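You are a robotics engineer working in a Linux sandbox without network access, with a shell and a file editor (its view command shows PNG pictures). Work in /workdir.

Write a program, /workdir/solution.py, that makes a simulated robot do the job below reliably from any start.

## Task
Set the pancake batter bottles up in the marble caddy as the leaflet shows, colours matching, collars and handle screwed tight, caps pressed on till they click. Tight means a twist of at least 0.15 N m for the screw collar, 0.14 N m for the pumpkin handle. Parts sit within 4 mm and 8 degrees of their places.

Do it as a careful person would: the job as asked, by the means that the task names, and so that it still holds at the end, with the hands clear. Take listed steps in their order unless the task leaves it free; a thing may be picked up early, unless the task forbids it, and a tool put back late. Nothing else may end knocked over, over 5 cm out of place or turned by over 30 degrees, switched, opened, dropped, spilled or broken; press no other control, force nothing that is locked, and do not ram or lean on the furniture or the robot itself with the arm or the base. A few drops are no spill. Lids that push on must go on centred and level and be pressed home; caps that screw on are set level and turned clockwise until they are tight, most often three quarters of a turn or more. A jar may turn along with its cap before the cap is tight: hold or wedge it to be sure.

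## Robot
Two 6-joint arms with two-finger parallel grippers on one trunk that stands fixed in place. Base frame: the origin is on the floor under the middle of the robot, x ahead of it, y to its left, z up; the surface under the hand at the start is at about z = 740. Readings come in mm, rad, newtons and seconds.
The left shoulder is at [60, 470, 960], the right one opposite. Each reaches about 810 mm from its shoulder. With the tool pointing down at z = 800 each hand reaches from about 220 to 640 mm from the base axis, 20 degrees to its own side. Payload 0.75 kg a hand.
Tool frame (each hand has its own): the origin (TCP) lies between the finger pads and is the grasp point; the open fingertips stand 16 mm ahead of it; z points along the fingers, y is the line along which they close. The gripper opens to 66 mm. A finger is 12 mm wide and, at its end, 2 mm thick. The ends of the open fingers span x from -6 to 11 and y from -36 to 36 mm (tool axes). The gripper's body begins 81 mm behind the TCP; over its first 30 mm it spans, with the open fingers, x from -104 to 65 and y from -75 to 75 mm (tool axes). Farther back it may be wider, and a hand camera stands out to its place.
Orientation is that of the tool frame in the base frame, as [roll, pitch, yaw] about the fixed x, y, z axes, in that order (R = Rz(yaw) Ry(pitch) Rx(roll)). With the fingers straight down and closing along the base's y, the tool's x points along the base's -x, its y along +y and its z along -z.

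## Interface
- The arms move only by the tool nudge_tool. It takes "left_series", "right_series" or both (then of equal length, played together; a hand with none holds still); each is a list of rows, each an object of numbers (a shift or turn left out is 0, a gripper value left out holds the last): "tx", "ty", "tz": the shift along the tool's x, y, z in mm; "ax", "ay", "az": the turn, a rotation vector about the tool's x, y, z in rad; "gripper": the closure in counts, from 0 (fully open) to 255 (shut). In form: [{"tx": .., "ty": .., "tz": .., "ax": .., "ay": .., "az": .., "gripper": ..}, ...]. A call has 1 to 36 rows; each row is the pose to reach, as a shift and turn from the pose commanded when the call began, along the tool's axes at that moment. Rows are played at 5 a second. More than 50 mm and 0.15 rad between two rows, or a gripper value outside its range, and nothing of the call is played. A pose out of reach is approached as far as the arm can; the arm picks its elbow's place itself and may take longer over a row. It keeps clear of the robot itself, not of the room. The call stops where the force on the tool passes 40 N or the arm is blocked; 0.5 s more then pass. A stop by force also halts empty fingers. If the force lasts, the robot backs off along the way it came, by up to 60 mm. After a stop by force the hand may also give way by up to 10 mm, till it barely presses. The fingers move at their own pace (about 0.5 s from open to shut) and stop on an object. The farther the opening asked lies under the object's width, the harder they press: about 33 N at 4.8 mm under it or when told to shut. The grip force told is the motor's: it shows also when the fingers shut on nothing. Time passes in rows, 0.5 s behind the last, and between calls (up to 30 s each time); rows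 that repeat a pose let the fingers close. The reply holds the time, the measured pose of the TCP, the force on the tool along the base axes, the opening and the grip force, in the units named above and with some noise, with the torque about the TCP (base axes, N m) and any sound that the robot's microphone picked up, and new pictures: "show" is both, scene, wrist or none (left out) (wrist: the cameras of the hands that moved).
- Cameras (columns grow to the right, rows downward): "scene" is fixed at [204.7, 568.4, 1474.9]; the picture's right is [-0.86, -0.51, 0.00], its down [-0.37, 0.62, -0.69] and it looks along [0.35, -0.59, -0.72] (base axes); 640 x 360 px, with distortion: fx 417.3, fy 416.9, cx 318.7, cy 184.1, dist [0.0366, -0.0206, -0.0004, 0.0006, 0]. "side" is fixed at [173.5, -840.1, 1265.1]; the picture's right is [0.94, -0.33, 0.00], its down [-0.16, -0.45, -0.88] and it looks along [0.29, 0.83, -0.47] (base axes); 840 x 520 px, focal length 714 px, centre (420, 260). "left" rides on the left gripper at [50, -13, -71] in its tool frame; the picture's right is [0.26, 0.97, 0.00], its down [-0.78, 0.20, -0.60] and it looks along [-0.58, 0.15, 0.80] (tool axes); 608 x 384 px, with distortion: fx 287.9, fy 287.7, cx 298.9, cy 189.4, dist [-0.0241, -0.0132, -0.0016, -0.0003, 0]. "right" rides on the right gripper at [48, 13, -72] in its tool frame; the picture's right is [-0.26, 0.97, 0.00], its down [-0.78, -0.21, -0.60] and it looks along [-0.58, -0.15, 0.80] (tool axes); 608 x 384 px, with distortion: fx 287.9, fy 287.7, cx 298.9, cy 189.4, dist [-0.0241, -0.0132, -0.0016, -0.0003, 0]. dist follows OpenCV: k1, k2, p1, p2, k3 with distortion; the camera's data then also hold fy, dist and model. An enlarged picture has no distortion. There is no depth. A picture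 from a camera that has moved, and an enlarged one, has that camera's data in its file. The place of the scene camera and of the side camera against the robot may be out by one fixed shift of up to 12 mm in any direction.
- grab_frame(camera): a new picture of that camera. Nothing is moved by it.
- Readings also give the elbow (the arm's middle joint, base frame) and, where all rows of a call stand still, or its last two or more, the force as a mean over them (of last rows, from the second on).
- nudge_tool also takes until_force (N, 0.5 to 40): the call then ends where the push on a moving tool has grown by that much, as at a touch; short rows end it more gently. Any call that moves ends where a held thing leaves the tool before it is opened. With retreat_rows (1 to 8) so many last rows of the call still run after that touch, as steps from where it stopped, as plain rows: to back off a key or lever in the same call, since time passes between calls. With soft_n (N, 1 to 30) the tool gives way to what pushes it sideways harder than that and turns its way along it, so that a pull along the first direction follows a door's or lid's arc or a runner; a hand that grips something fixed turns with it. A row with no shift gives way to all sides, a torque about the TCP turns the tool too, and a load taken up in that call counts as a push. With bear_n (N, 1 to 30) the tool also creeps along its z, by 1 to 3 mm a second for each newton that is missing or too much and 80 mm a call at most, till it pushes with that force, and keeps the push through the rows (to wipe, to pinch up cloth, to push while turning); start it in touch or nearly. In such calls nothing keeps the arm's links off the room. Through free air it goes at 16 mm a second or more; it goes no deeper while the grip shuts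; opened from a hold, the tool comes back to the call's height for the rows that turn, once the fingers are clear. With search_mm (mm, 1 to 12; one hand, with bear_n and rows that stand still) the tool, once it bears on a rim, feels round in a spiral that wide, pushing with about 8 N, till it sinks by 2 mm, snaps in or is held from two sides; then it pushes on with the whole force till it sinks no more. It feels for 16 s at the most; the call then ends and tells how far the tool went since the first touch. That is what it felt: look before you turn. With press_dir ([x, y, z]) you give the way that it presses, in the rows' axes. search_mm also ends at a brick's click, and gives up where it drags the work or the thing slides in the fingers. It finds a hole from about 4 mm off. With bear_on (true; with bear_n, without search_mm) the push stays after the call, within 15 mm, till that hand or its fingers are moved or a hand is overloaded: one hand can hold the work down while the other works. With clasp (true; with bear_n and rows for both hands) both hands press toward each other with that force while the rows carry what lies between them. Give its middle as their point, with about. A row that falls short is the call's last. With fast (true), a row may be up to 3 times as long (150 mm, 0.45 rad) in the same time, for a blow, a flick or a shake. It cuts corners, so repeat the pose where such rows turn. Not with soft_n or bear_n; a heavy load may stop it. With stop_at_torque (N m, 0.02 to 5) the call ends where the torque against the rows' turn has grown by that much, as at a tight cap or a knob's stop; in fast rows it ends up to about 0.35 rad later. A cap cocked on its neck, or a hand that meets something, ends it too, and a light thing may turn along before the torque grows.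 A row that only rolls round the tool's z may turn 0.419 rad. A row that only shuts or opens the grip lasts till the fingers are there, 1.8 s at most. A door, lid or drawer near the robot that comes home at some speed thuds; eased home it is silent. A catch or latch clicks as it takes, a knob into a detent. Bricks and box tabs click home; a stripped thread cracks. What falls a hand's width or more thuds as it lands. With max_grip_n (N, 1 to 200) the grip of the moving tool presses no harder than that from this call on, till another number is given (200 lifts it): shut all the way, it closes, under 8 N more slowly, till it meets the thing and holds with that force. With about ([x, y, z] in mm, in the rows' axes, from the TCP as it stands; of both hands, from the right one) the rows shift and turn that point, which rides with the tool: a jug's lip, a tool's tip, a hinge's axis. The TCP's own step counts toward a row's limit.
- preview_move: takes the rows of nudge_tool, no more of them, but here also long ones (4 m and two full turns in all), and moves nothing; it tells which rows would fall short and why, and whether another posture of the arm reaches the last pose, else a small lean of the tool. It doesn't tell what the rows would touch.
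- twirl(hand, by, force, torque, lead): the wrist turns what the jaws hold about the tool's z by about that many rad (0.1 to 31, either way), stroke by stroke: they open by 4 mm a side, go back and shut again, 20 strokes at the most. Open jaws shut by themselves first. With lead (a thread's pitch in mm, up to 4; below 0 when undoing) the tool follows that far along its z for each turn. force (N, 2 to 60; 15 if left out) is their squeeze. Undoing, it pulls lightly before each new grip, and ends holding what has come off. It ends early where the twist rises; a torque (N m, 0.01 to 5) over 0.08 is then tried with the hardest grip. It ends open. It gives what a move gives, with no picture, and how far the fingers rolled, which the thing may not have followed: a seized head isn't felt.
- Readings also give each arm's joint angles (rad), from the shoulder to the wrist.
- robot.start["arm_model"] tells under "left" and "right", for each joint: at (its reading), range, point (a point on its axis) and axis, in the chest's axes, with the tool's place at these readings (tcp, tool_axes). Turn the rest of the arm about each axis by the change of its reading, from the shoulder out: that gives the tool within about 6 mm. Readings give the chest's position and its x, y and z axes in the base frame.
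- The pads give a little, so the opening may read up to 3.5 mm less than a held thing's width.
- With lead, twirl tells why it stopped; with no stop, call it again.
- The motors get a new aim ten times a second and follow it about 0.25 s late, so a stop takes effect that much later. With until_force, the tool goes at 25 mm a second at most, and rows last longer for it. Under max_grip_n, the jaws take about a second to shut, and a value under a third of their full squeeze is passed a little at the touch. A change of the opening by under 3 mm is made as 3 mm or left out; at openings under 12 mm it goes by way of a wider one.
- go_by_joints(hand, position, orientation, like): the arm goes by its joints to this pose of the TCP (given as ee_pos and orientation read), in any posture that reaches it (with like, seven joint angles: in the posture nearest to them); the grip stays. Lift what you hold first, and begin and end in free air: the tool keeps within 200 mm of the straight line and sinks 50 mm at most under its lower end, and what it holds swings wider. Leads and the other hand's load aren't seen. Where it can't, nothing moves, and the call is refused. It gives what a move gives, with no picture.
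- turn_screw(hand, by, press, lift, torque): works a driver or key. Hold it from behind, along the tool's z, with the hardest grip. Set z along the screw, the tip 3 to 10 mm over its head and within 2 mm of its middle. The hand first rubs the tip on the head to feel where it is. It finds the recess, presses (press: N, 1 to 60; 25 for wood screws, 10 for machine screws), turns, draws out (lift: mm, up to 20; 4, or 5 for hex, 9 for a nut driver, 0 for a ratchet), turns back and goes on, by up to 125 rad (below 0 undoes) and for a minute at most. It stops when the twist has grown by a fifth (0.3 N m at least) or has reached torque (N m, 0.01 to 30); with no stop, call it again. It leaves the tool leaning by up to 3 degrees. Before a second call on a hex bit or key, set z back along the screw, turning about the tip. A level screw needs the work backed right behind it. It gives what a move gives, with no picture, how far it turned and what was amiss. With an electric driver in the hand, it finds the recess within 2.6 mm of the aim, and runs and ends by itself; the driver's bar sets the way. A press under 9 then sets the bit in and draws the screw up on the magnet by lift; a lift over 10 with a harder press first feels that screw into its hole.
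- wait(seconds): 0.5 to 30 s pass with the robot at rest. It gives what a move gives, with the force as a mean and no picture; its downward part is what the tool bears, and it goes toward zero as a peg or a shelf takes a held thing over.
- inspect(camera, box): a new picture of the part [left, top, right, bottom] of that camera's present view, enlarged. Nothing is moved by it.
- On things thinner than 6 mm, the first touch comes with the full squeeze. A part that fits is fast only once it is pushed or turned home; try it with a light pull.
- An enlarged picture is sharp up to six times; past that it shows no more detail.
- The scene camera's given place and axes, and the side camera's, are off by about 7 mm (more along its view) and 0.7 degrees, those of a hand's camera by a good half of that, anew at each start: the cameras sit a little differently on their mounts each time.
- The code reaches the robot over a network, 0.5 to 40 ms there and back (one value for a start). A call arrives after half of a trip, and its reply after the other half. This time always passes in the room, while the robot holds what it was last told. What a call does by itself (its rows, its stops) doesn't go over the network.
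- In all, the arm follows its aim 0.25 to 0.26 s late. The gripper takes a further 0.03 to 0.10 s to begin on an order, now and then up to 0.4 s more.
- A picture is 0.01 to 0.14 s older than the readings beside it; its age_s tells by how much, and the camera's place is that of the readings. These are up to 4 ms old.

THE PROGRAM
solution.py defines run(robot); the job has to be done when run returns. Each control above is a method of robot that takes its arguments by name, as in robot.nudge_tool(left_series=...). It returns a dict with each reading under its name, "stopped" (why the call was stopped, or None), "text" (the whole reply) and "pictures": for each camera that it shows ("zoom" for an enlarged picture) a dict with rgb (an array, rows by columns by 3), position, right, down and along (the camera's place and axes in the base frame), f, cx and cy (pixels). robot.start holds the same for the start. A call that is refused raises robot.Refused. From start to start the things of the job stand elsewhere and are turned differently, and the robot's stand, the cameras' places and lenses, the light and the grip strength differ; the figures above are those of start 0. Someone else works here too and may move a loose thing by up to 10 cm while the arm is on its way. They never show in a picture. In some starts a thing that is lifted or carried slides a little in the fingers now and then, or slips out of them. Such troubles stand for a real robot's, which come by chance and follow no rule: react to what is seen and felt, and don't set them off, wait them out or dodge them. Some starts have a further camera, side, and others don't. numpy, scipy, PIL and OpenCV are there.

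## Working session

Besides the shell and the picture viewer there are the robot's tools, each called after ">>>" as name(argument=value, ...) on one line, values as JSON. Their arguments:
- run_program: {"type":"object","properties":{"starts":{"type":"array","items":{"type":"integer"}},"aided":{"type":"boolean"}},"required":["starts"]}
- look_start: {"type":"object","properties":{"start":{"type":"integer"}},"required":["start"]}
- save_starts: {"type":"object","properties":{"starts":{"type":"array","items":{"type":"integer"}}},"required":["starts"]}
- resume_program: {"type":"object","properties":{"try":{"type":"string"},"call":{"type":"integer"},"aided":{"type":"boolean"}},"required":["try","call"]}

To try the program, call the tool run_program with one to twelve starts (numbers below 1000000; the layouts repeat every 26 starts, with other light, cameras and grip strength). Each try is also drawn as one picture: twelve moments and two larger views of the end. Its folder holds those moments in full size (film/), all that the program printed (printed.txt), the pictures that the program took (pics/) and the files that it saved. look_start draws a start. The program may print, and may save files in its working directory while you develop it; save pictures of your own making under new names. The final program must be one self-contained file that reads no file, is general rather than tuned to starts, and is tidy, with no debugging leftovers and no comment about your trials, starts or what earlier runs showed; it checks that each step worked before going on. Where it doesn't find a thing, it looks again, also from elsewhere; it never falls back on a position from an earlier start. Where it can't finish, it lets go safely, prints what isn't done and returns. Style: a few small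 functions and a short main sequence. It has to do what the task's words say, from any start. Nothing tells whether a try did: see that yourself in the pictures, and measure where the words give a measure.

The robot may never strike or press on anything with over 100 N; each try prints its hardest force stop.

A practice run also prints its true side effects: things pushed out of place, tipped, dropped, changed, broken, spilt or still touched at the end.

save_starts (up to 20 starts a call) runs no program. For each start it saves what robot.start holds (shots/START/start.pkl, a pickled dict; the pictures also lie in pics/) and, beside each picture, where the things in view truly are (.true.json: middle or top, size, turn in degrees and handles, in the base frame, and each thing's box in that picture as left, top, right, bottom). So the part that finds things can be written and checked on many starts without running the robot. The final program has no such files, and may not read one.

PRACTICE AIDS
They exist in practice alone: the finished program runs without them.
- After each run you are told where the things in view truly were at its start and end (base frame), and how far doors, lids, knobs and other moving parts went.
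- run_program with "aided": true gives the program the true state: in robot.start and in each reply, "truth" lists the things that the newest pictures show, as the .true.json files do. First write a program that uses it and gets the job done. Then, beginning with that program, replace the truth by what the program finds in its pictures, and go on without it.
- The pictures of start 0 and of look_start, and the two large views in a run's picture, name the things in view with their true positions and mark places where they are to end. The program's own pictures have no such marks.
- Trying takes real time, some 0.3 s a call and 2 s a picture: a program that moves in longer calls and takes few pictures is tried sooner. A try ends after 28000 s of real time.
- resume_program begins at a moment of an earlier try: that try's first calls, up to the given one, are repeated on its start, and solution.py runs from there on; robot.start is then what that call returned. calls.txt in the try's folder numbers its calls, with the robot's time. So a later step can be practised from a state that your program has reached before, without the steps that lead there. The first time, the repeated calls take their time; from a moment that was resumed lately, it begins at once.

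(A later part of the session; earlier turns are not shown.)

```bash
cd /workdir && ls src tools && cat src/10_geom.py src/20_arm.py src/30_view.py src/dev_survey.py
```

```text
src:
10_geom.py
20_arm.py
30_view.py
dev_survey.py
e1.py
e2.py
e3.py
e4.py
e5.py
x_base.py
x_kin.py

tools:
ba.py
build.sh
camerr.py
fr.py
grip.py
kfit.py
layouts.py
mont.py
prof.py
"""Sets up the pancake batter set: bottles, nozzles, collars, caps, then the handle.

Lengths are in mm and angles in rad, in the base frame. Poses are 4 x 4 matrices.
"""
import itertools

import cv2
import numpy as np
from scipy.optimize import least_squares
from scipy.spatial import ConvexHull
from scipy.spatial.transform import Rotation

TABLE = 740.0
UP = np.array([0.0, 0.0, 1.0])
DEG = np.pi / 180


class Failed(Exception):
    """A step did not work."""


# ---------------------------------------------------------------- poses

def unit(v):
    return v / np.linalg.norm(v, axis=-1, keepdims=True)


def shift(x=0.0, y=0.0, z=0.0):
    pose = np.eye(4)
    pose[:3, 3] = x, y, z
    return pose


def turn(axis, angle):
    """Turn about the x, y or z axis (0, 1, 2); an array of angles gives an array of poses."""
    pose = np.tile(np.eye(4), np.shape(angle) + (1, 1))
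    i, j = (axis + 1) % 3, (axis + 2) % 3
    pose[..., i, i] = pose[..., j, j] = np.cos(angle)
    pose[..., j, i], pose[..., i, j] = np.sin(angle), -np.sin(angle)
    return pose


def as_pose(step):
    """The pose made of a shift and a rotation vector."""
    pose = shift(*step[:3])
    pose[:3, :3] = Rotation.from_rotvec(step[3:]).as_matrix()
    return pose


def as_step(pose):
    return np.r_[pose[:3, 3], Rotation.from_matrix(pose[:3, :3]).as_rotvec()]


def carry(pose, points):
    return points @ np.swapaxes(pose[..., :3, :3], -1, -2) + pose[..., None, :3, 3]


def between(a, b, share):
    return a @ as_pose(as_step(np.linalg.inv(a) @ b) * share)


def pointing(heading, tilt):
    """Fingers down, leaning by tilt toward heading, closing level, the camera underneath."""
    return turn(2, heading) @ turn(1, np.pi - tilt)


def lean(pose):
    return np.arccos(np.clip(pose[2, 2], -1, 1))


# ---------------------------------------------------------------- arms

UPPER_ARM, FOREARM, HAND_LENGTH = np.array([60.0, 0.0, 300.0]), 300.0, 199.7
JOINT_LOW = np.array([-2.9, -1.6, 0.42, -2.8, 0.2, -2.8])
JOINT_HIGH = np.array([2.9, 1.19, 2.85, 2.8, 2.05, 2.8])
ROW_KEYS = ("tx", "ty", "tz", "ax", "ay", "az")
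OPEN = 66.0


def links(shoulder, q):
    """Poses of the elbow, the wrist and the tool at the joint angles q."""
    q = np.moveaxis(q, -1, 0)
    elbow = shift(*shoulder) @ turn(2, q[0]) @ turn(1, q[1]) @ shift(*UPPER_ARM)
    wrist = elbow @ turn(1, q[2]) @ shift(z=FOREARM)
    return elbow, wrist, wrist @ turn(2, q[3]) @ turn(1, q[4]) @ turn(2, q[5]) @ shift(z=HAND_LENGTH)


def joints_for(shoulder, tool):
    """Joint angles (elbow up, wrist bent down) of tool poses; NaN where out of reach."""
    reach = tool[..., :3, 3] - HAND_LENGTH * tool[..., :3, 2] - shoulder
    span, upper = np.linalg.norm(reach, axis=-1), np.linalg.norm(UPPER_ARM)
    waist, slope = np.arctan2(reach[..., 1], reach[..., 0]), np.arccos(reach[..., 2] / span)
    with np.errstate(invalid="ignore"):
        lift = slope - np.arccos((upper ** 2 + span ** 2 - FOREARM ** 2) / (2 * upper * span))
        fore = slope + np.arccos((FOREARM ** 2 + span ** 2 - upper ** 2) / (2 * FOREARM * span))
    lift = lift - np.arctan2(UPPER_ARM[0], UPPER_ARM[2])
    m = turn(1, -fore) @ turn(2, -waist) @ tool
    return np.stack([waist, lift, fore - lift, np.arctan2(m[..., 1, 2], m[..., 0, 2]),
                     np.arccos(np.clip(m[..., 2, 2], -1, 1)), np.arctan2(m[..., 2, 1], -m[..., 2, 0])], -1)


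class Arm:
    """One arm. q holds the joint angles as read, aim the commanded ones, zero the encoders' errors."""

    def __init__(self, robot, name):
        self.robot, self.name, self.side = robot, name, 1 if name == "left" else -1
        self.shoulder = np.add(robot.start["chest position"], robot.start["arm_model"][name]["point"][1])
        self.zero, self.mount = np.zeros(6), np.eye(4)
        self.held, self.grasp = None, None
        self.read(robot.start)
        self.aim = self.q - self.sag(self.q)
        self.eye = np.linalg.inv(self.forward(self.q)) @ camera_pose(robot.start["pictures"][name])

    def forward(self, q):
        return links(self.shoulder, q)[2]

    def solve(self, tool):
        """The readings at which the tool truly has this pose."""
        return joints_for(self.shoulder, tool) - self.zero

    @property
    def tool(self):
        return self.forward(self.q + self.zero)

    def read(self, reply):
        get = lambda key: np.array(reply[f"{self.name}_{key}"], float)
        told = shift(*get("ee_pos"))
        told[:3, :3] = Rotation.from_euler("xyz", get("orientation")).as_matrix()
        coarse = np.delete(get("joint angles"), 2) * [-self.side, 1, 1, -self.side, 1, -self.side]
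        step = np.r_[as_step(np.linalg.inv(self.forward(coarse)) @ told), np.zeros(6)]
        weight = 1 / np.repeat([0.1, 0.001, 0.003], [3, 3, 6])
        self.q = coarse + np.linalg.lstsq(np.r_[self.jacobian(coarse), np.eye(6)] * weight[:, None], step * weight)[0]
        self.force, self.torque = get("force"), get("ft_torque")
        self.width, self.squeeze = float(get("grip_width")), float(get("finger_force"))

    def jacobian(self, q):
        """The tool's motion, in its own axes, for a turn of each joint."""
        moved = np.linalg.inv(self.forward(q)) @ self.forward(q + 1e-5 * np.eye(6))
        return np.array([as_step(m) for m in moved]).T / 1e-5

    def sag(self, q):
        """How far the joints hang off their aim under the arm's weight."""
        elbow, wrist, tool = (np.hypot(*(link[:2, 3] - self.shoulder[:2])) for link in links(self.shoulder, q))
        return np.array([0, 2.6e-5 * (elbow + wrist) + 1.0e-5 * tool, 0.007, 0, 0.004, 0])

    def slack(self, q):
        """How far the joints trail their aim by friction."""
        return np.array([0.004, 0.55 * self.sag(q)[1], 0.008, 0.003, 0.003, 0.005])

    def aims(self, path):
        """The aims that lead the joints along the path in spite of sag and friction."""
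        at, lead, aims = self.q, np.zeros(6), []
        for q in path:
            moves = np.abs(q - at) > 0.001
            at, lead = np.where(moves, q, at), np.where(moves, np.sign(q - at), lead)
            aims.append(q - self.sag(q) + 0.9 * lead * self.slack(q))
        return aims

    def rows(self, aims, widths=None):
        back = np.linalg.inv(self.forward(self.aim))
        rows = [dict(zip(ROW_KEYS, as_step(back @ self.forward(aim)).tolist())) for aim in aims]
        for row, width in zip(rows, widths or ()):
            if width is not None:
                row["gripper"] = round(255 * (1 - np.clip(width / OPEN, 0, 1)))
        return rows

    def rest_aim(self, travel):
        """After a free move, the readings tell where the aim must lie."""
        centre, slack = self.q - self.sag(self.q), self.slack(self.q)
        lead = np.clip(self.aim - centre, -1.3 * slack, 1.3 * slack)
        self.aim = centre + np.where(np.abs(travel) > 0.01, (lead + np.sign(travel) * slack) / 2, lead)

    def play(self, aims, widths=None, **options):
        """Plays the aims as rows; tells whether they ran to their end."""
        for i in range(0, len(aims), 36):
            rows = self.rows(aims[i:i + 36], widths and widths[i:i + 36])
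            self.reply = self.robot.nudge_tool(**{self.name + "_series": rows}, **options)
            self.read(self.reply)
            self.aim = self.q - self.sag(self.q) if self.reply["stopped"] else aims[i:i + 36][-1]
            if self.reply["stopped"]:
                return False
        return True

    def sweep(self, start, goal, mm=40, rad=0.12):
        """Joint angles on the straight way from start to goal, a row apart."""
        fine = self.forward(np.linspace(start, goal, 9))
        steps = np.array([as_step(s) for s in np.linalg.inv(fine[:-1]) @ fine[1:]])
        count = 8 * max(np.linalg.norm(steps[:, :3], axis=1).max() / mm, np.linalg.norm(steps[:, 3:], axis=1).max() / rad,
                        np.abs(goal - start).max() / 1.6)
        return list(np.linspace(start, goal, int(count) + 2)[1:])

    def line(self, start, goal, mm=20):
        """Joint angles that take the tool along a straight line, a row apart."""
        step = as_step(np.linalg.inv(start) @ goal)
        count = int(max(np.linalg.norm(step[:3]) / mm, np.linalg.norm(step[3:]) / 0.1)) + 1
        path = [self.solve(between(start, goal, (i + 1) / count)) for i in range(count)]
        if np.isnan(path).any():
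            raise Failed(f"out of the {self.name} arm's reach")
        return path

    def follow(self, path, width=None, **options):
        """Moves through free air."""
        before = path[-2] if len(path) > 1 else self.q
        path = list(path) + [path[-1]]
        done = self.play(self.aims(path), [width] * len(path), **options)
        if done:
            self.rest_aim(path[-1] - before)
        return done

    def settle(self, goal, across=0.5, height=2.0):
        """Brings the TCP to the goal; the wrist, which sticks least, does the last millimetres."""
        for _ in range(8):
            tool = self.tool
            miss = goal[:3, 3] - tool[:3, 3]
            twist = np.linalg.norm(as_step(np.linalg.inv(tool) @ goal)[3:])
            if np.hypot(*miss[:2]) > 2.5 or abs(miss[2]) > height or twist > 1.2 * DEG:
                step = self.solve(goal) - self.q
            elif np.hypot(*miss[:2]) > across:
                step, jacobian = np.zeros(6), self.jacobian(self.q + self.zero)[:, 3:]
                step[3:] = np.linalg.solve(np.r_[(tool[:3, :3] @ jacobian[:3])[:2], jacobian[5:]], [*miss[:2], 0])
            else:
                return
            self.follow([self.q + step])

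    def grip(self, width, force=200):
        self.play([self.aim], [width], max_grip_n=force)


# ---------------------------------------------------------------- pictures

def camera_pose(picture):
    pose = shift(*picture["position"])
    pose[:3, :3] = Rotation.from_matrix(np.c_[picture["right"], picture["down"], picture["along"]]).as_matrix()
    return pose


class View:
    """A picture from a hand's camera, freed of distortion."""

    def __init__(self, arm, picture):
        self.arm, self.q, self.width = arm, arm.q, arm.width
        self.on_tool = np.linalg.inv(arm.forward(arm.q)) @ camera_pose(picture)
        self.focal = np.array([picture["f"], picture.get("fy", picture["f"])])
        self.centre = np.array([picture["cx"], picture["cy"]])
        self.rgb = picture["rgb"]
        self.size = np.array(self.rgb.shape[1::-1])
        if "dist" in picture:
            lens = np.r_[np.c_[np.diag(self.focal), self.centre], [[0, 0, 1]]]
            self.rgb = cv2.undistort(self.rgb, lens, np.array(picture["dist"], float))

    @property
    def tool(self):
        return self.arm.forward(self.q + self.arm.zero)

    @property
    def pose(self):
        return self.tool @ self.arm.mount @ self.on_tool

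    def project(self, points):
        seen = carry(np.linalg.inv(self.pose), points)
        return seen[..., :2] / np.maximum(seen[..., 2:], 1.0) * self.focal + self.centre

    def rays(self, pixels):
        """Directions of pixels in the camera's axes."""
        return unit(np.c_[(pixels - self.centre) / self.focal, np.ones(len(pixels))])


import pickle, time
np.set_printoptions(precision=2, suppress=True, linewidth=170)
SURVEY = [(270, 170, 1020, 25, -10, 0), (380, 140, 1000, 0, 5, 0), (440, 160, 930, 12, 35, 0), (480, 135, 920, 68, 38, 0),
          (490, 230, 960, 45, 15, 25), (560, 330, 960, 25, 15, -20), (560, 420, 970, -15, 10, 0), (420, 400, 940, 50, 30, 0),
          (290, 420, 1020, 5, -5, 0), (250, 300, 1000, 70, 0, 0), (350, 260, 930, 20, 15, -45), (330, 200, 1060, 40, 15, 30)]
def survey_pose(arm, x, y, z, heading, tilt, roll):
    return shift(x, arm.side*y, z) @ pointing(-arm.side*heading*DEG, tilt*DEG) @ turn(2, arm.side*roll*DEG)
def run(robot):
    arms=[Arm(robot,'left'),Arm(robot,'right')]; log=[]; t0=time.time()
    for s in SURVEY:
        paths=[a.sweep(a.q,a.solve(survey_pose(a,*s))) for a in arms]
        n=max(map(len,paths))+1
        aims=[a.aims(p+[p[-1]]*(n-len(p))) for a,p in zip(arms,paths)]
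        r=robot.nudge_tool(**{a.name+'_series':a.rows(m) for a,m in zip(arms,aims)},show='wrist')
        for a,m,p in zip(arms,aims,paths):
            q0=a.q; a.read(r); a.aim=m[-1]; print(a.name[0],n,(a.q-p[-1])*1e3,np.sign(p[-1]-q0),r['stopped'],file=open('log.txt','a')); a.rest_aim(p[-1]-q0)
        log.append(r)
    z=[robot.inspect(camera=a.name,box=[170,70,430,234])['pictures']['zoom'] for a in arms]
    pickle.dump((robot.start,log,z),open('log.pkl','wb'))
    a=arms[1]; rng=np.random.default_rng(0)
    for k in range(6):
        T=shift(500+rng.uniform(-20,20),-110+rng.uniform(-20,20),930)@pointing(rng.uniform(20,60)*DEG,40*DEG)
        a.follow(a.sweep(a.q,a.solve(T))); e0=a.tool[:3,3]-T[:3,3]; t=a.reply['time_s']; a.settle(T)
        e1=a.tool[:3,3]-T[:3,3]; n=a.reply['time_s']-t; ang=np.degrees(as_step(np.linalg.inv(T)@a.tool)[3:]); o=[]
        T1=shift(z=-8)@T; a.follow(a.line(T,T1,4)); o.append(a.tool[:3,3]-T1[:3,3])
        T2=shift(z=-24)@T; a.follow(a.line(T1,T2,4)); o.append(a.tool[:3,3]-T2[:3,3])
        print(e0,e1,round(n,1),ang,*o,file=open('log.txt','a'))
    print(time.time()-t0)
```

```bash
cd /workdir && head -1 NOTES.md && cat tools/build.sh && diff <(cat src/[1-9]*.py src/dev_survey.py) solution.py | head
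```

```text
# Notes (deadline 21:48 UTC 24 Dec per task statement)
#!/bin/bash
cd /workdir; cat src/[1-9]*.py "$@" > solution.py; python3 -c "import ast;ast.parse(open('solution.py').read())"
```

>>> run_program(starts=[0,1,2,3,4,5,6,7], aided=true)

```text
start 0: the program ran to its end; ended at 86 s after 58 calls; force stops 0; side effects: none; picture: runs/010_start0/film.png
truly, at the start (base frame, mm): batter bottle middle [351.0, 92.0, 795.0], turned -144.0 degrees; piping nozzle middle [606.0, -236.0, 759.0], turned 133.0 degrees; batter bottle middle [703.0, 204.0, 795.0], turned 6.0 degrees; piping nozzle middle [459.0, -154.0, 759.0], turned -93.0 degrees; batter bottle middle [346.0, -27.0, 795.0], turned -175.0 degrees; piping nozzle middle [456.0, -207.0, 759.0], turned 137.0 degrees; screw collar middle [483.0, -388.0, 750.0], turned -132.0 degrees; nozzle cap middle [582.0, -151.0, 751.0], turned 147.0 degrees; screw collar middle [590.0, -317.0, 750.0], turned -23.0 degrees; nozzle cap middle [647.0, -150.0, 751.0], turned 147.0 degrees; screw collar middle [692.0, -317.0, 750.0], turned 48.0 degrees; nozzle cap middle [504.0, -214.0, 751.0], turned -144.0 degrees; pumpkin handle middle [395.0, 235.0, 755.0], turned -87.0 degrees; marble caddy middle [540.0, -10.0, 765.0], turned -90.0 degrees; leaflet middle [785.0, -51.0, 873.0], turned -91.0 degrees
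truly, at the end (base frame, mm): batter bottle middle [351.0, 92.0, 795.0], turned -144.0 degrees; piping nozzle middle [606.0, -236.0, 759.0], turned 133.0 degrees; batter bottle middle [703.0, 204.0, 795.0], turned 6.0 degrees; piping nozzle middle [459.0, -154.0, 759.0], turned -93.0 degrees; batter bottle middle [346.0, -27.0, 795.0], turned -175.0 degrees; piping nozzle middle [456.0, -207.0, 759.0], turned 137.0 degrees; screw collar middle [483.0, -388.0, 750.0], turned -132.0 degrees; nozzle cap middle [582.0, -151.0, 751.0], turned 147.0 degrees; screw collar middle [590.0, -317.0, 750.0], turned -23.0 degrees; nozzle cap middle [647.0, -150.0, 751.0], turned 147.0 degrees; screw collar middle [692.0, -317.0, 750.0], turned 48.0 degrees; nozzle cap middle [504.0, -214.0, 751.0], turned -144.0 degrees; pumpkin handle middle [395.0, 235.0, 755.0], turned -87.0 degrees; marble caddy middle [540.0, -10.0, 765.0], turned -90.0 degrees; leaflet middle [785.0, -51.0, 873.0], turned -91.0 degrees; sugar pumpkin middle [430.0, 440.0, 769.0], turned -90.0 degrees
123.23433136940002

start 1: the program ran to its end; ended at 91 s after 67 calls; force stops 0; side effects: none; picture: runs/010_start1/film.png
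truly, at the start (base frame, mm): batter bottle middle [361.0, 332.0, 795.0], turned 172.0 degrees; piping nozzle middle [421.0, 276.0, 759.0], turned 102.0 degrees; batter bottle middle [510.0, 255.0, 795.0], turned 100.0 degrees; piping nozzle middle [258.0, -83.0, 759.0], turned 39.0 degrees; batter bottle middle [375.0, 62.0, 795.0], turned -166.0 degrees; piping nozzle middle [545.0, -46.0, 759.0], turned -79.0 degrees; screw collar middle [490.0, -210.0, 750.0], turned 153.0 degrees; nozzle cap middle [586.0, -295.0, 751.0], turned -88.0 degrees; screw collar middle [470.0, -98.0, 750.0], turned 39.0 degrees; nozzle cap middle [600.0, -143.0, 751.0], turned -58.0 degrees; screw collar middle [693.0, -198.0, 750.0], turned 154.0 degrees; nozzle cap middle [348.0, -54.0, 751.0], turned -12.0 degrees; pumpkin handle middle [735.0, 413.0, 755.0], turned 43.0 degrees; marble caddy middle [540.0, 90.0, 765.0], turned -90.0 degrees
truly, at the end (base frame, mm): batter bottle middle [361.0, 332.0, 795.0], turned 172.0 degrees; piping nozzle middle [421.0, 276.0, 759.0], turned 102.0 degrees; batter bottle middle [510.0, 255.0, 795.0], turned 100.0 degrees; piping nozzle middle [258.0, -83.0, 759.0], turned 39.0 degrees; batter bottle middle [375.0, 62.0, 795.0], turned -166.0 degrees; piping nozzle middle [545.0, -46.0, 759.0], turned -79.0 degrees; screw collar middle [490.0, -210.0, 750.0], turned 153.0 degrees; nozzle cap middle [586.0, -295.0, 751.0], turned -88.0 degrees; screw collar middle [470.0, -98.0, 750.0], turned 39.0 degrees; nozzle cap middle [600.0, -143.0, 751.0], turned -58.0 degrees; screw collar middle [693.0, -198.0, 750.0], turned 154.0 degrees; nozzle cap middle [348.0, -54.0, 751.0], turned -12.0 degrees; pumpkin handle middle [735.0, 413.0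, 755.0], turned 43.0 degrees; marble caddy middle [540.0, 90.0, 765.0], turned -90.0 degrees; leaflet middle [790.0, 81.0, 873.0], turned -88.0 degrees
120.00043201446533

start 2: the program ran to its end; ended at 87 s after 62 calls; force stops 0; side effects: none; picture: runs/010_start2/film.png
truly, at the start (base frame, mm): batter bottle middle [483.0, 230.0, 795.0], turned -19.0 degrees; piping nozzle middle [348.0, -40.0, 759.0], turned 173.0 degrees; batter bottle middle [645.0, 88.0, 795.0], turned 6.0 degrees; piping nozzle middle [264.0, -213.0, 759.0], turned -124.0 degrees; batter bottle middle [511.0, 81.0, 795.0], turned -99.0 degrees; piping nozzle middle [587.0, -299.0, 759.0], turned 122.0 degrees; screw collar middle [627.0, -408.0, 750.0], turned 7.0 degrees; nozzle cap middle [657.0, -285.0, 751.0], turned 145.0 degrees; screw collar middle [318.0, -327.0, 750.0], turned 143.0 degrees; nozzle cap middle [406.0, -68.0, 751.0], turned -8.0 degrees; screw collar middle [385.0, -186.0, 750.0], turned -96.0 degrees; nozzle cap middle [469.0, -195.0, 751.0], turned -101.0 degrees; pumpkin handle middle [567.0, 241.0, 755.0], turned 165.0 degrees; sugar pumpkin middle [430.0, 390.0, 769.0], turned -90.0 degrees; marble caddy middle [540.0, -60.0, 765.0], turned -90.0 degrees; handle rest middle [650.0, 240.0, 760.0], turned -90.0 degrees
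truly, at the end (base frame, mm): batter bottle middle [483.0, 230.0, 795.0], turned -19.0 degrees; piping nozzle middle [348.0, -40.0, 759.0], turned 173.0 degrees; batter bottle middle [645.0, 88.0, 795.0], turned 6.0 degrees; piping nozzle middle [264.0, -213.0, 759.0], turned -124.0 degrees; batter bottle middle [511.0, 81.0, 795.0], turned -99.0 degrees; piping nozzle middle [587.0, -299.0, 759.0], turned 122.0 degrees; screw collar middle [627.0, -408.0, 750.0], turned 7.0 degrees; nozzle cap middle [657.0, -285.0, 751.0], turned 145.0 degrees; screw collar middle [318.0, -327.0, 750.0], turned 143.0 degrees; nozzle cap middle [406.0, -68.0, 751.0], turned -8.0 degrees; screw collar middle [385.0, -186.0, 750.0], turned -96.0 degrees; nozzle cap middle [469.0, -195.0, 751.0], turned -101.0 degrees; pumpkin handle middle [567.0, 241.0, 755.0], turned 165.0 degrees; marble caddy middle [540.0, -60.0, 765.0], turned -90.0 degrees; leaflet middle [799.0, -88.0, 873.0], turned -89.0 degrees; sugar pumpkin middle [430.0, 390.0, 769.0], turned -90.0 degrees
116.1992118358612

start 3: the program ran to its end; ended at 74 s after 47 calls; force stops 0; side effects: none; picture: runs/010_start3/film.png
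truly, at the start (base frame, mm): batter bottle middle [666.0, 242.0, 795.0], turned -35.0 degrees; piping nozzle middle [477.0, -63.0, 759.0], turned 64.0 degrees; batter bottle middle [525.0, 330.0, 795.0], turned -14.0 degrees; piping nozzle middle [399.0, 49.0, 759.0], turned 138.0 degrees; batter bottle middle [468.0, 433.0, 795.0], turned -165.0 degrees; piping nozzle middle [436.0, -14.0, 759.0], turned -6.0 degrees; screw collar middle [682.0, -174.0, 750.0], turned -87.0 degrees; nozzle cap middle [562.0, -46.0, 751.0], turned -166.0 degrees; screw collar middle [621.0, -287.0, 750.0], turned 141.0 degrees; nozzle cap middle [446.0, -200.0, 751.0], turned 16.0 degrees; screw collar middle [540.0, -261.0, 750.0], turned 88.0 degrees; nozzle cap middle [508.0, -174.0, 751.0], turned 151.0 degrees; pumpkin handle middle [625.0, 358.0, 755.0], turned -154.0 degrees; marble caddy middle [590.0, 90.0, 765.0], turned -90.0 degrees; sugar pumpkin middle [480.0, 540.0, 769.0], turned -90.0 degrees; handle rest middle [700.0, 390.0, 760.0], turned -90.0 degrees
truly, at the end (base frame, mm): batter bottle middle [666.0, 242.0, 795.0], turned -35.0 degrees; piping nozzle middle [477.0, -63.0, 759.0], turned 64.0 degrees; batter bottle middle [525.0, 330.0, 795.0], turned -14.0 degrees; piping nozzle middle [399.0, 49.0, 759.0], turned 138.0 degrees; batter bottle middle [468.0, 433.0, 795.0], turned -165.0 degrees; piping nozzle middle [436.0, -14.0, 759.0], turned -6.0 degrees; screw collar middle [682.0, -174.0, 750.0], turned -87.0 degrees; nozzle cap middle [562.0, -46.0, 751.0], turned -166.0 degrees; screw collar middle [621.0, -287.0, 750.0], turned 141.0 degrees; nozzle cap middle [446.0, -200.0, 751.0], turned 16.0 degrees; screw collar middle [540.0, -261.0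, 750.0], turned 88.0 degrees; nozzle cap middle [508.0, -174.0, 751.0], turned 151.0 degrees; pumpkin handle middle [625.0, 358.0, 755.0], turned -154.0 degrees; marble caddy middle [590.0, 90.0, 765.0], turned -90.0 degrees; leaflet middle [829.0, 84.0, 873.0], turned -96.0 degrees
114.47634363174438

start 4: the program ran to its end; ended at 89 s after 64 calls; force stops 0; side effects: none; picture: runs/010_start4/film.png
truly, at the start (base frame, mm): batter bottle middle [760.0, 318.0, 795.0], turned 119.0 degrees; piping nozzle middle [467.0, -241.0, 759.0], turned 90.0 degrees; batter bottle middle [554.0, 164.0, 795.0], turned 49.0 degrees; piping nozzle middle [490.0, -150.0, 759.0], turned -167.0 degrees; batter bottle middle [337.0, 64.0, 795.0], turned -43.0 degrees; piping nozzle middle [701.0, -345.0, 759.0], turned 154.0 degrees; screw collar middle [546.0, -307.0, 750.0], turned 160.0 degrees; nozzle cap middle [566.0, -167.0, 751.0], turned 52.0 degrees; screw collar middle [326.0, -230.0, 750.0], turned -25.0 degrees; nozzle cap middle [433.0, -163.0, 751.0], turned -136.0 degrees; screw collar middle [322.0, -10.0, 750.0], turned -156.0 degrees; nozzle cap middle [584.0, -250.0, 751.0], turned 4.0 degrees; pumpkin handle middle [338.0, 226.0, 755.0], turned 4.0 degrees; marble caddy middle [540.0, -10.0, 765.0], turned -90.0 degrees
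truly, at the end (base frame, mm): batter bottle middle [760.0, 318.0, 795.0], turned 119.0 degrees; piping nozzle middle [467.0, -241.0, 759.0], turned 90.0 degrees; batter bottle middle [554.0, 164.0, 795.0], turned 49.0 degrees; piping nozzle middle [490.0, -150.0, 759.0], turned -167.0 degrees; batter bottle middle [337.0, 64.0, 795.0], turned -43.0 degrees; piping nozzle middle [701.0, -345.0, 759.0], turned 154.0 degrees; screw collar middle [546.0, -307.0, 750.0], turned 160.0 degrees; nozzle cap middle [566.0, -167.0, 751.0], turned 52.0 degrees; screw collar middle [326.0, -230.0, 750.0], turned -25.0 degrees; nozzle cap middle [433.0, -163.0, 751.0], turned -136.0 degrees; screw collar middle [322.0, -10.0, 750.0], turned -156.0 degrees; nozzle cap middle [584.0, -250.0, 751.0], turned 4.0 degrees; pumpkin handle middle [338.0, 226.0, 755.0], turned 4.0 degrees; marble caddy middle [540.0, -10.0, 765.0], turned -90.0 degrees; leaflet middle [798.0, -29.0, 873.0], turned -89.0 degrees; sugar pumpkin middle [430.0, 440.0, 769.0], turned -90.0 degrees
125.16042733192444

start 5: the program ran to its end; ended at 72 s after 45 calls; force stops 0; side effects: none; picture: runs/010_start5/film.png
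truly, at the start (base frame, mm): batter bottle middle [472.0, 301.0, 795.0], turned 138.0 degrees; piping nozzle middle [524.0, -129.0, 759.0], turned -73.0 degrees; batter bottle middle [758.0, 290.0, 795.0], turned 9.0 degrees; piping nozzle middle [460.0, -179.0, 759.0], turned -40.0 degrees; batter bottle middle [566.0, 297.0, 795.0], turned -97.0 degrees; piping nozzle middle [303.0, 13.0, 759.0], turned -142.0 degrees; screw collar middle [586.0, -237.0, 750.0], turned 38.0 degrees; nozzle cap middle [503.0, -36.0, 751.0], turned 162.0 degrees; screw collar middle [363.0, -115.0, 750.0], turned 143.0 degrees; nozzle cap middle [586.0, -83.0, 751.0], turned -153.0 degrees; screw collar middle [380.0, 136.0, 750.0], turned -13.0 degrees; nozzle cap middle [480.0, -76.0, 751.0], turned -170.0 degrees; pumpkin handle middle [745.0, 428.0, 755.0], turned -7.0 degrees; marble caddy middle [540.0, 90.0, 765.0], turned -90.0 degrees; sugar pumpkin middle [430.0, 540.0, 769.0], turned -90.0 degrees; handle rest middle [650.0, 390.0, 760.0], turned -90.0 degrees
truly, at the end (base frame, mm): batter bottle middle [472.0, 301.0, 795.0], turned 138.0 degrees; piping nozzle middle [524.0, -129.0, 759.0], turned -73.0 degrees; batter bottle middle [758.0, 290.0, 795.0], turned 9.0 degrees; piping nozzle middle [460.0, -179.0, 759.0], turned -40.0 degrees; batter bottle middle [566.0, 297.0, 795.0], turned -97.0 degrees; piping nozzle middle [303.0, 13.0, 759.0], turned -142.0 degrees; screw collar middle [586.0, -237.0, 750.0], turned 38.0 degrees; nozzle cap middle [503.0, -36.0, 751.0], turned 162.0 degrees; screw collar middle [363.0, -115.0, 750.0], turned 143.0 degrees; nozzle cap middle [586.0, -83.0, 751.0], turned -153.0 degrees; screw collar middle [380.0, 136.0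, 750.0], turned -13.0 degrees; nozzle cap middle [480.0, -76.0, 751.0], turned -170.0 degrees; pumpkin handle middle [745.0, 428.0, 755.0], turned -7.0 degrees; marble caddy middle [540.0, 90.0, 765.0], turned -90.0 degrees; leaflet middle [792.0, -10.0, 873.0], turned -91.0 degrees
107.29182648658752

start 6: the program ran to its end; ended at 78 s after 52 calls; force stops 0; side effects: none; picture: runs/010_start6/film.png
truly, at the start (base frame, mm): batter bottle middle [514.0, 201.0, 795.0], turned -56.0 degrees; piping nozzle middle [589.0, -159.0, 759.0], turned -3.0 degrees; batter bottle middle [422.0, 141.0, 795.0], turned -61.0 degrees; piping nozzle middle [353.0, -48.0, 759.0], turned 76.0 degrees; batter bottle middle [396.0, 257.0, 795.0], turned 33.0 degrees; piping nozzle middle [541.0, -243.0, 759.0], turned -31.0 degrees; screw collar middle [415.0, -231.0, 750.0], turned -72.0 degrees; nozzle cap middle [724.0, -327.0, 751.0], turned -62.0 degrees; screw collar middle [445.0, -161.0, 750.0], turned 148.0 degrees; nozzle cap middle [608.0, -220.0, 751.0], turned -10.0 degrees; screw collar middle [473.0, -301.0, 750.0], turned 113.0 degrees; nozzle cap middle [288.0, -201.0, 751.0], turned 69.0 degrees; pumpkin handle middle [538.0, 367.0, 766.0], turned 36.0 degrees; marble caddy middle [540.0, -10.0, 765.0], turned -90.0 degrees; sugar pumpkin middle [404.0, 435.0, 769.0], turned -86.0 degrees; handle rest middle [650.0, 290.0, 760.0], turned -90.0 degrees
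truly, at the end (base frame, mm): batter bottle middle [514.0, 201.0, 795.0], turned -56.0 degrees; piping nozzle middle [589.0, -159.0, 759.0], turned -3.0 degrees; batter bottle middle [422.0, 141.0, 795.0], turned -61.0 degrees; piping nozzle middle [353.0, -48.0, 759.0], turned 76.0 degrees; batter bottle middle [396.0, 257.0, 795.0], turned 33.0 degrees; piping nozzle middle [541.0, -243.0, 759.0], turned -31.0 degrees; screw collar middle [415.0, -231.0, 750.0], turned -72.0 degrees; nozzle cap middle [724.0, -327.0, 751.0], turned -62.0 degrees; screw collar middle [445.0, -161.0, 750.0], turned 148.0 degrees; nozzle cap middle [608.0, -220.0, 751.0], turned -10.0 degrees; screw collar middle [473.0, -301.0, 750.0], turned 113.0 degrees; nozzle cap middle [288.0, -201.0, 751.0], turned 69.0 degrees; pumpkin handle middle [538.0, 367.0, 766.0], turned 36.0 degrees; marble caddy middle [540.0, -10.0, 765.0], turned -90.0 degrees; leaflet middle [780.0, 24.0, 873.0], turned -91.0 degrees; sugar pumpkin middle [404.0, 435.0, 769.0], turned -86.0 degrees
105.08691048622131

start 7: the program ran to its end; ended at 84 s after 58 calls; force stops 0; side effects: none; picture: runs/010_start7/film.png
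truly, at the start (base frame, mm): batter bottle middle [446.0, 340.0, 795.0], turned 124.0 degrees; piping nozzle middle [647.0, -312.0, 759.0], turned 172.0 degrees; batter bottle middle [569.0, 241.0, 795.0], turned 162.0 degrees; piping nozzle middle [408.0, -210.0, 759.0], turned -136.0 degrees; batter bottle middle [639.0, 262.0, 795.0], turned -90.0 degrees; piping nozzle middle [648.0, -169.0, 759.0], turned 77.0 degrees; screw collar middle [475.0, -321.0, 750.0], turned 16.0 degrees; nozzle cap middle [560.0, -176.0, 751.0], turned -46.0 degrees; screw collar middle [302.0, -161.0, 750.0], turned -178.0 degrees; nozzle cap middle [396.0, -20.0, 751.0], turned -91.0 degrees; screw collar middle [504.0, -119.0, 750.0], turned 87.0 degrees; nozzle cap middle [562.0, -300.0, 751.0], turned 128.0 degrees; pumpkin handle middle [385.0, 160.0, 755.0], turned 2.0 degrees; marble caddy middle [540.0, 40.0, 765.0], turned -90.0 degrees; sugar pumpkin middle [430.0, 490.0, 769.0], turned -90.0 degrees; handle rest middle [650.0, 340.0, 760.0], turned -90.0 degrees
truly, at the end (base frame, mm): batter bottle middle [446.0, 340.0, 795.0], turned 124.0 degrees; piping nozzle middle [647.0, -312.0, 759.0], turned 172.0 degrees; batter bottle middle [569.0, 241.0, 795.0], turned 162.0 degrees; piping nozzle middle [408.0, -210.0, 759.0], turned -136.0 degrees; batter bottle middle [639.0, 262.0, 795.0], turned -90.0 degrees; piping nozzle middle [648.0, -169.0, 759.0], turned 77.0 degrees; screw collar middle [475.0, -321.0, 750.0], turned 16.0 degrees; nozzle cap middle [560.0, -176.0, 751.0], turned -46.0 degrees; screw collar middle [302.0, -161.0, 750.0], turned -178.0 degrees; nozzle cap middle [396.0, -20.0, 751.0], turned -91.0 degrees; screw collar middle [504.0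, -119.0, 750.0], turned 87.0 degrees; nozzle cap middle [562.0, -300.0, 751.0], turned 128.0 degrees; pumpkin handle middle [385.0, 160.0, 755.0], turned 2.0 degrees; marble caddy middle [540.0, 40.0, 765.0], turned -90.0 degrees; leaflet middle [797.0, 36.0, 873.0], turned -92.0 degrees; sugar pumpkin middle [430.0, 490.0, 769.0], turned -90.0 degrees
109.44564723968506
```

```bash
cd /workdir && for s in 0 3; do cat runs/010_start$s/log.txt | tail -14; done; ls runs/010_start0 runs/010_start0/pics | head -60; cat tools/mont.py
```

```text
l 12 [-0.79 -3.15  3.38  0.93 -5.14 -2.49] [-1. -1. -1.  1.  1. -1.] None
r 12 [-9.41 -0.88  0.83  2.79 -4.15 -8.05] [ 1. -1. -1. -1.  1.  1.] None
l 11 [-1.59 -4.66  1.63  0.51  0.84 -3.74] [-1.  1.  1.  1. -1.  1.] None
r 11 [ 6.14 -5.06 -0.03 -1.51  0.01  7.67] [ 1.  1.  1. -1. -1. -1.] None
l 16 [-0.89 -9.24  6.35 -6.97 -0.18 13.78] [ 1.  1.  1.  1. -1. -1.] None
r 16 [ 4.96 -2.84  5.04  1.95 -6.34 -1.7 ] [-1.  1.  1. -1. -1.  1.] None
l 15 [ 9.26 11.2  -0.62 -9.31  5.76  4.94] [-1. -1. -1. -1.  1.  1.] None
r 15 [-4.55  5.54 -2.11  1.74  7.87 -2.  ] [ 1. -1. -1.  1.  1. -1.] None
[-3.27  2.11  0.2 ] [-0.45  0.12  0.41] 2.9 [ 0.26 -0.27  0.7 ] [0.53 0.81 1.1 ] [ 0.95 -0.08  0.81]
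[-1.45  0.07 -2.4 ] [ 0.44 -0.13 -0.7 ] 1.0 [ 0.05  0.12 -0.05] [ 0.15 -0.12  0.3 ] [-0.05 -0.03  0.4 ]
[ 0.36 -2.17 -2.8 ] [-0.14  0.42 -0.09] 7.6 [0.01 0.21 0.03] [-0.54  1.52  0.8 ] [ 0.45 -0.08  0.1 ]
[ 0.52 -1.41  1.31] [-0.39 -0.24  1.01] 7.6 [0.21 0.11 1.01] [0.92 1.78 2.41] [0.71 1.88 2.3 ]
[-1.67  2.87 -1.29] [ 0.02 -0.04 -0.2 ] 0.9 [-0.16  0.13  0.08] [1.52 0.65 2.7 ] [1.52 0.56 2.5 ]
[ 2.68 -1.51 -0.1 ] [-0.22  0.17  0.1 ] 4.7 [-0.32  0.31 -0.11] [0.18 0.58 2.8 ] [-0.61  1.07  0.9 ]
l 12 [10.64 -3.3   7.67 -6.37 -7.98  9.41] [-1. -1. -1.  1.  1. -1.] None
r 12 [-5.69 -0.7   2.81 -0.13 -9.97 -6.97] [ 1. -1. -1. -1.  1.  1.] None
l 11 [-0.08  4.74 -1.8   0.71 -4.94 -2.39] [-1.  1.  1.  1. -1.  1.] None
r 11 [ 0.11  0.93  1.55 -0.48 -2.34  9.33] [ 1.  1.  1. -1. -1. -1.] None
l 16 [-4.38 -3.43 -1.57  6.88  4.48 -7.34] [ 1.  1.  1.  1. -1. -1.] None
r 16 [  1.98  -2.59   5.14  12.16   0.75 -14.38] [-1.  1.  1. -1. -1.  1.] None
l 15 [ 3.23  4.15 -1.51 -3.84  0.36  1.16] [-1. -1. -1. -1.  1.  1.] None
r 15 [ 0.48  2.49  4.38 -2.34  2.43  8.29] [ 1. -1. -1.  1.  1. -1.] None
[-2.47  3.91  1.8 ] [0.13 0.21 0.4 ] 1.0 [ 0.01 -0.14  0.13] [-0.46  0.02  2.31] [-0.66 -0.08  2.11]
[ 0.44 -0.82 -1.49] [-0.05  0.38 -0.39] 0.9 [-0.12  0.04  0.21] [0.55 0.39 1.31] [0.15 0.37 2.2 ]
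[ 1.05 -3.27 -1.19] [0.06 0.33 1.41] 2.8 [-0.48 -0.19  0.65] [0.15 1.34 3.61] [-0.65  2.13  2.7 ]
[0.12 0.87 2.91] [-0.3   0.36  2.  ] 1.0 [-0.12 -0.16  0.45] [-0.4  -0.33  2.4 ] [-0.19 -0.02  1.9 ]
[-1.28  2.06 -1.  ] [-0.28 -0.63 -1.49] 7.5 [ 0.88  0.44 -0.63] [ 0.21 -0.95  1.5 ] [0.02 0.97 3.01]
[ 1.3  -1.11 -0.2 ] [-0.32  0.07 -0.5 ] 0.9 [-0.55  0.12 -0.2 ] [ 0.7  -1.12  2.01] [-0.71 -1.62  0.41]
runs/010_start0:
calls.txt
film
film.png
log.pkl
log.txt
pics
printed.txt
solution.py

runs/010_start0/pics:
000_left.json
000_left.png
000_right.json
000_right.png
000_scene.json
000_scene.png
000_side.json
000_side.png
001_left.json
001_left.png
001_right.json
001_right.png
002_left.json
002_left.png
002_right.json
002_right.png
003_left.json
003_left.png
003_right.json
003_right.png
005_left.json
005_left.png
005_right.json
005_right.png
006_left.json
006_left.png
006_right.json
006_right.png
007_left.json
007_left.png
007_right.json
007_right.png
009_left.json
009_left.png
009_right.json
009_right.png
010_left.json
010_left.png
010_right.json
010_right.png
011_left.json
011_left.png
011_right.json
011_right.png
013_left.json
013_left.png
013_right.json
013_right.png
014_left.json
import sys
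from PIL import Image, ImageDraw
out=sys.argv[1]; cols=int(sys.argv[2]); sc=float(sys.argv[3]); fs=sys.argv[4:]
ims=[Image.open(f).convert('RGB') for f in fs]
w=int(max(i.width for i in ims)*sc); h=int(max(i.height for i in ims)*sc)
rows=(len(ims)+cols-1)//cols
W=Image.new('RGB',(w*cols,h*rows))
for k,(i,f) in enumerate(zip(ims,fs)):
    i=i.resize((int(i.width*sc),int(i.height*sc)),Image.LANCZOS)
    ImageDraw.Draw(i).text((3,3),f.split('/')[-1],fill=(255,0,0))
    W.paste(i,((k%cols)*w,(k//cols)*h))
W.save(out)
```

```bash
cd /workdir && python3 tools/mont.py tmp/m.png 4 0.75 $(ls runs/010_start0/pics/*_left.png | tail -12) && python3 tools/mont.py tmp/m2.png 4 0.75 $(ls runs/010_start0/pics/*_right.png | tail -12); ls runs/010_start0/pics | grep -v -e left -e right
```

```text
000_scene.json
000_scene.png
000_side.json
000_side.png
017_zoom.json
017_zoom.png
018_zoom.json
018_zoom.png
```

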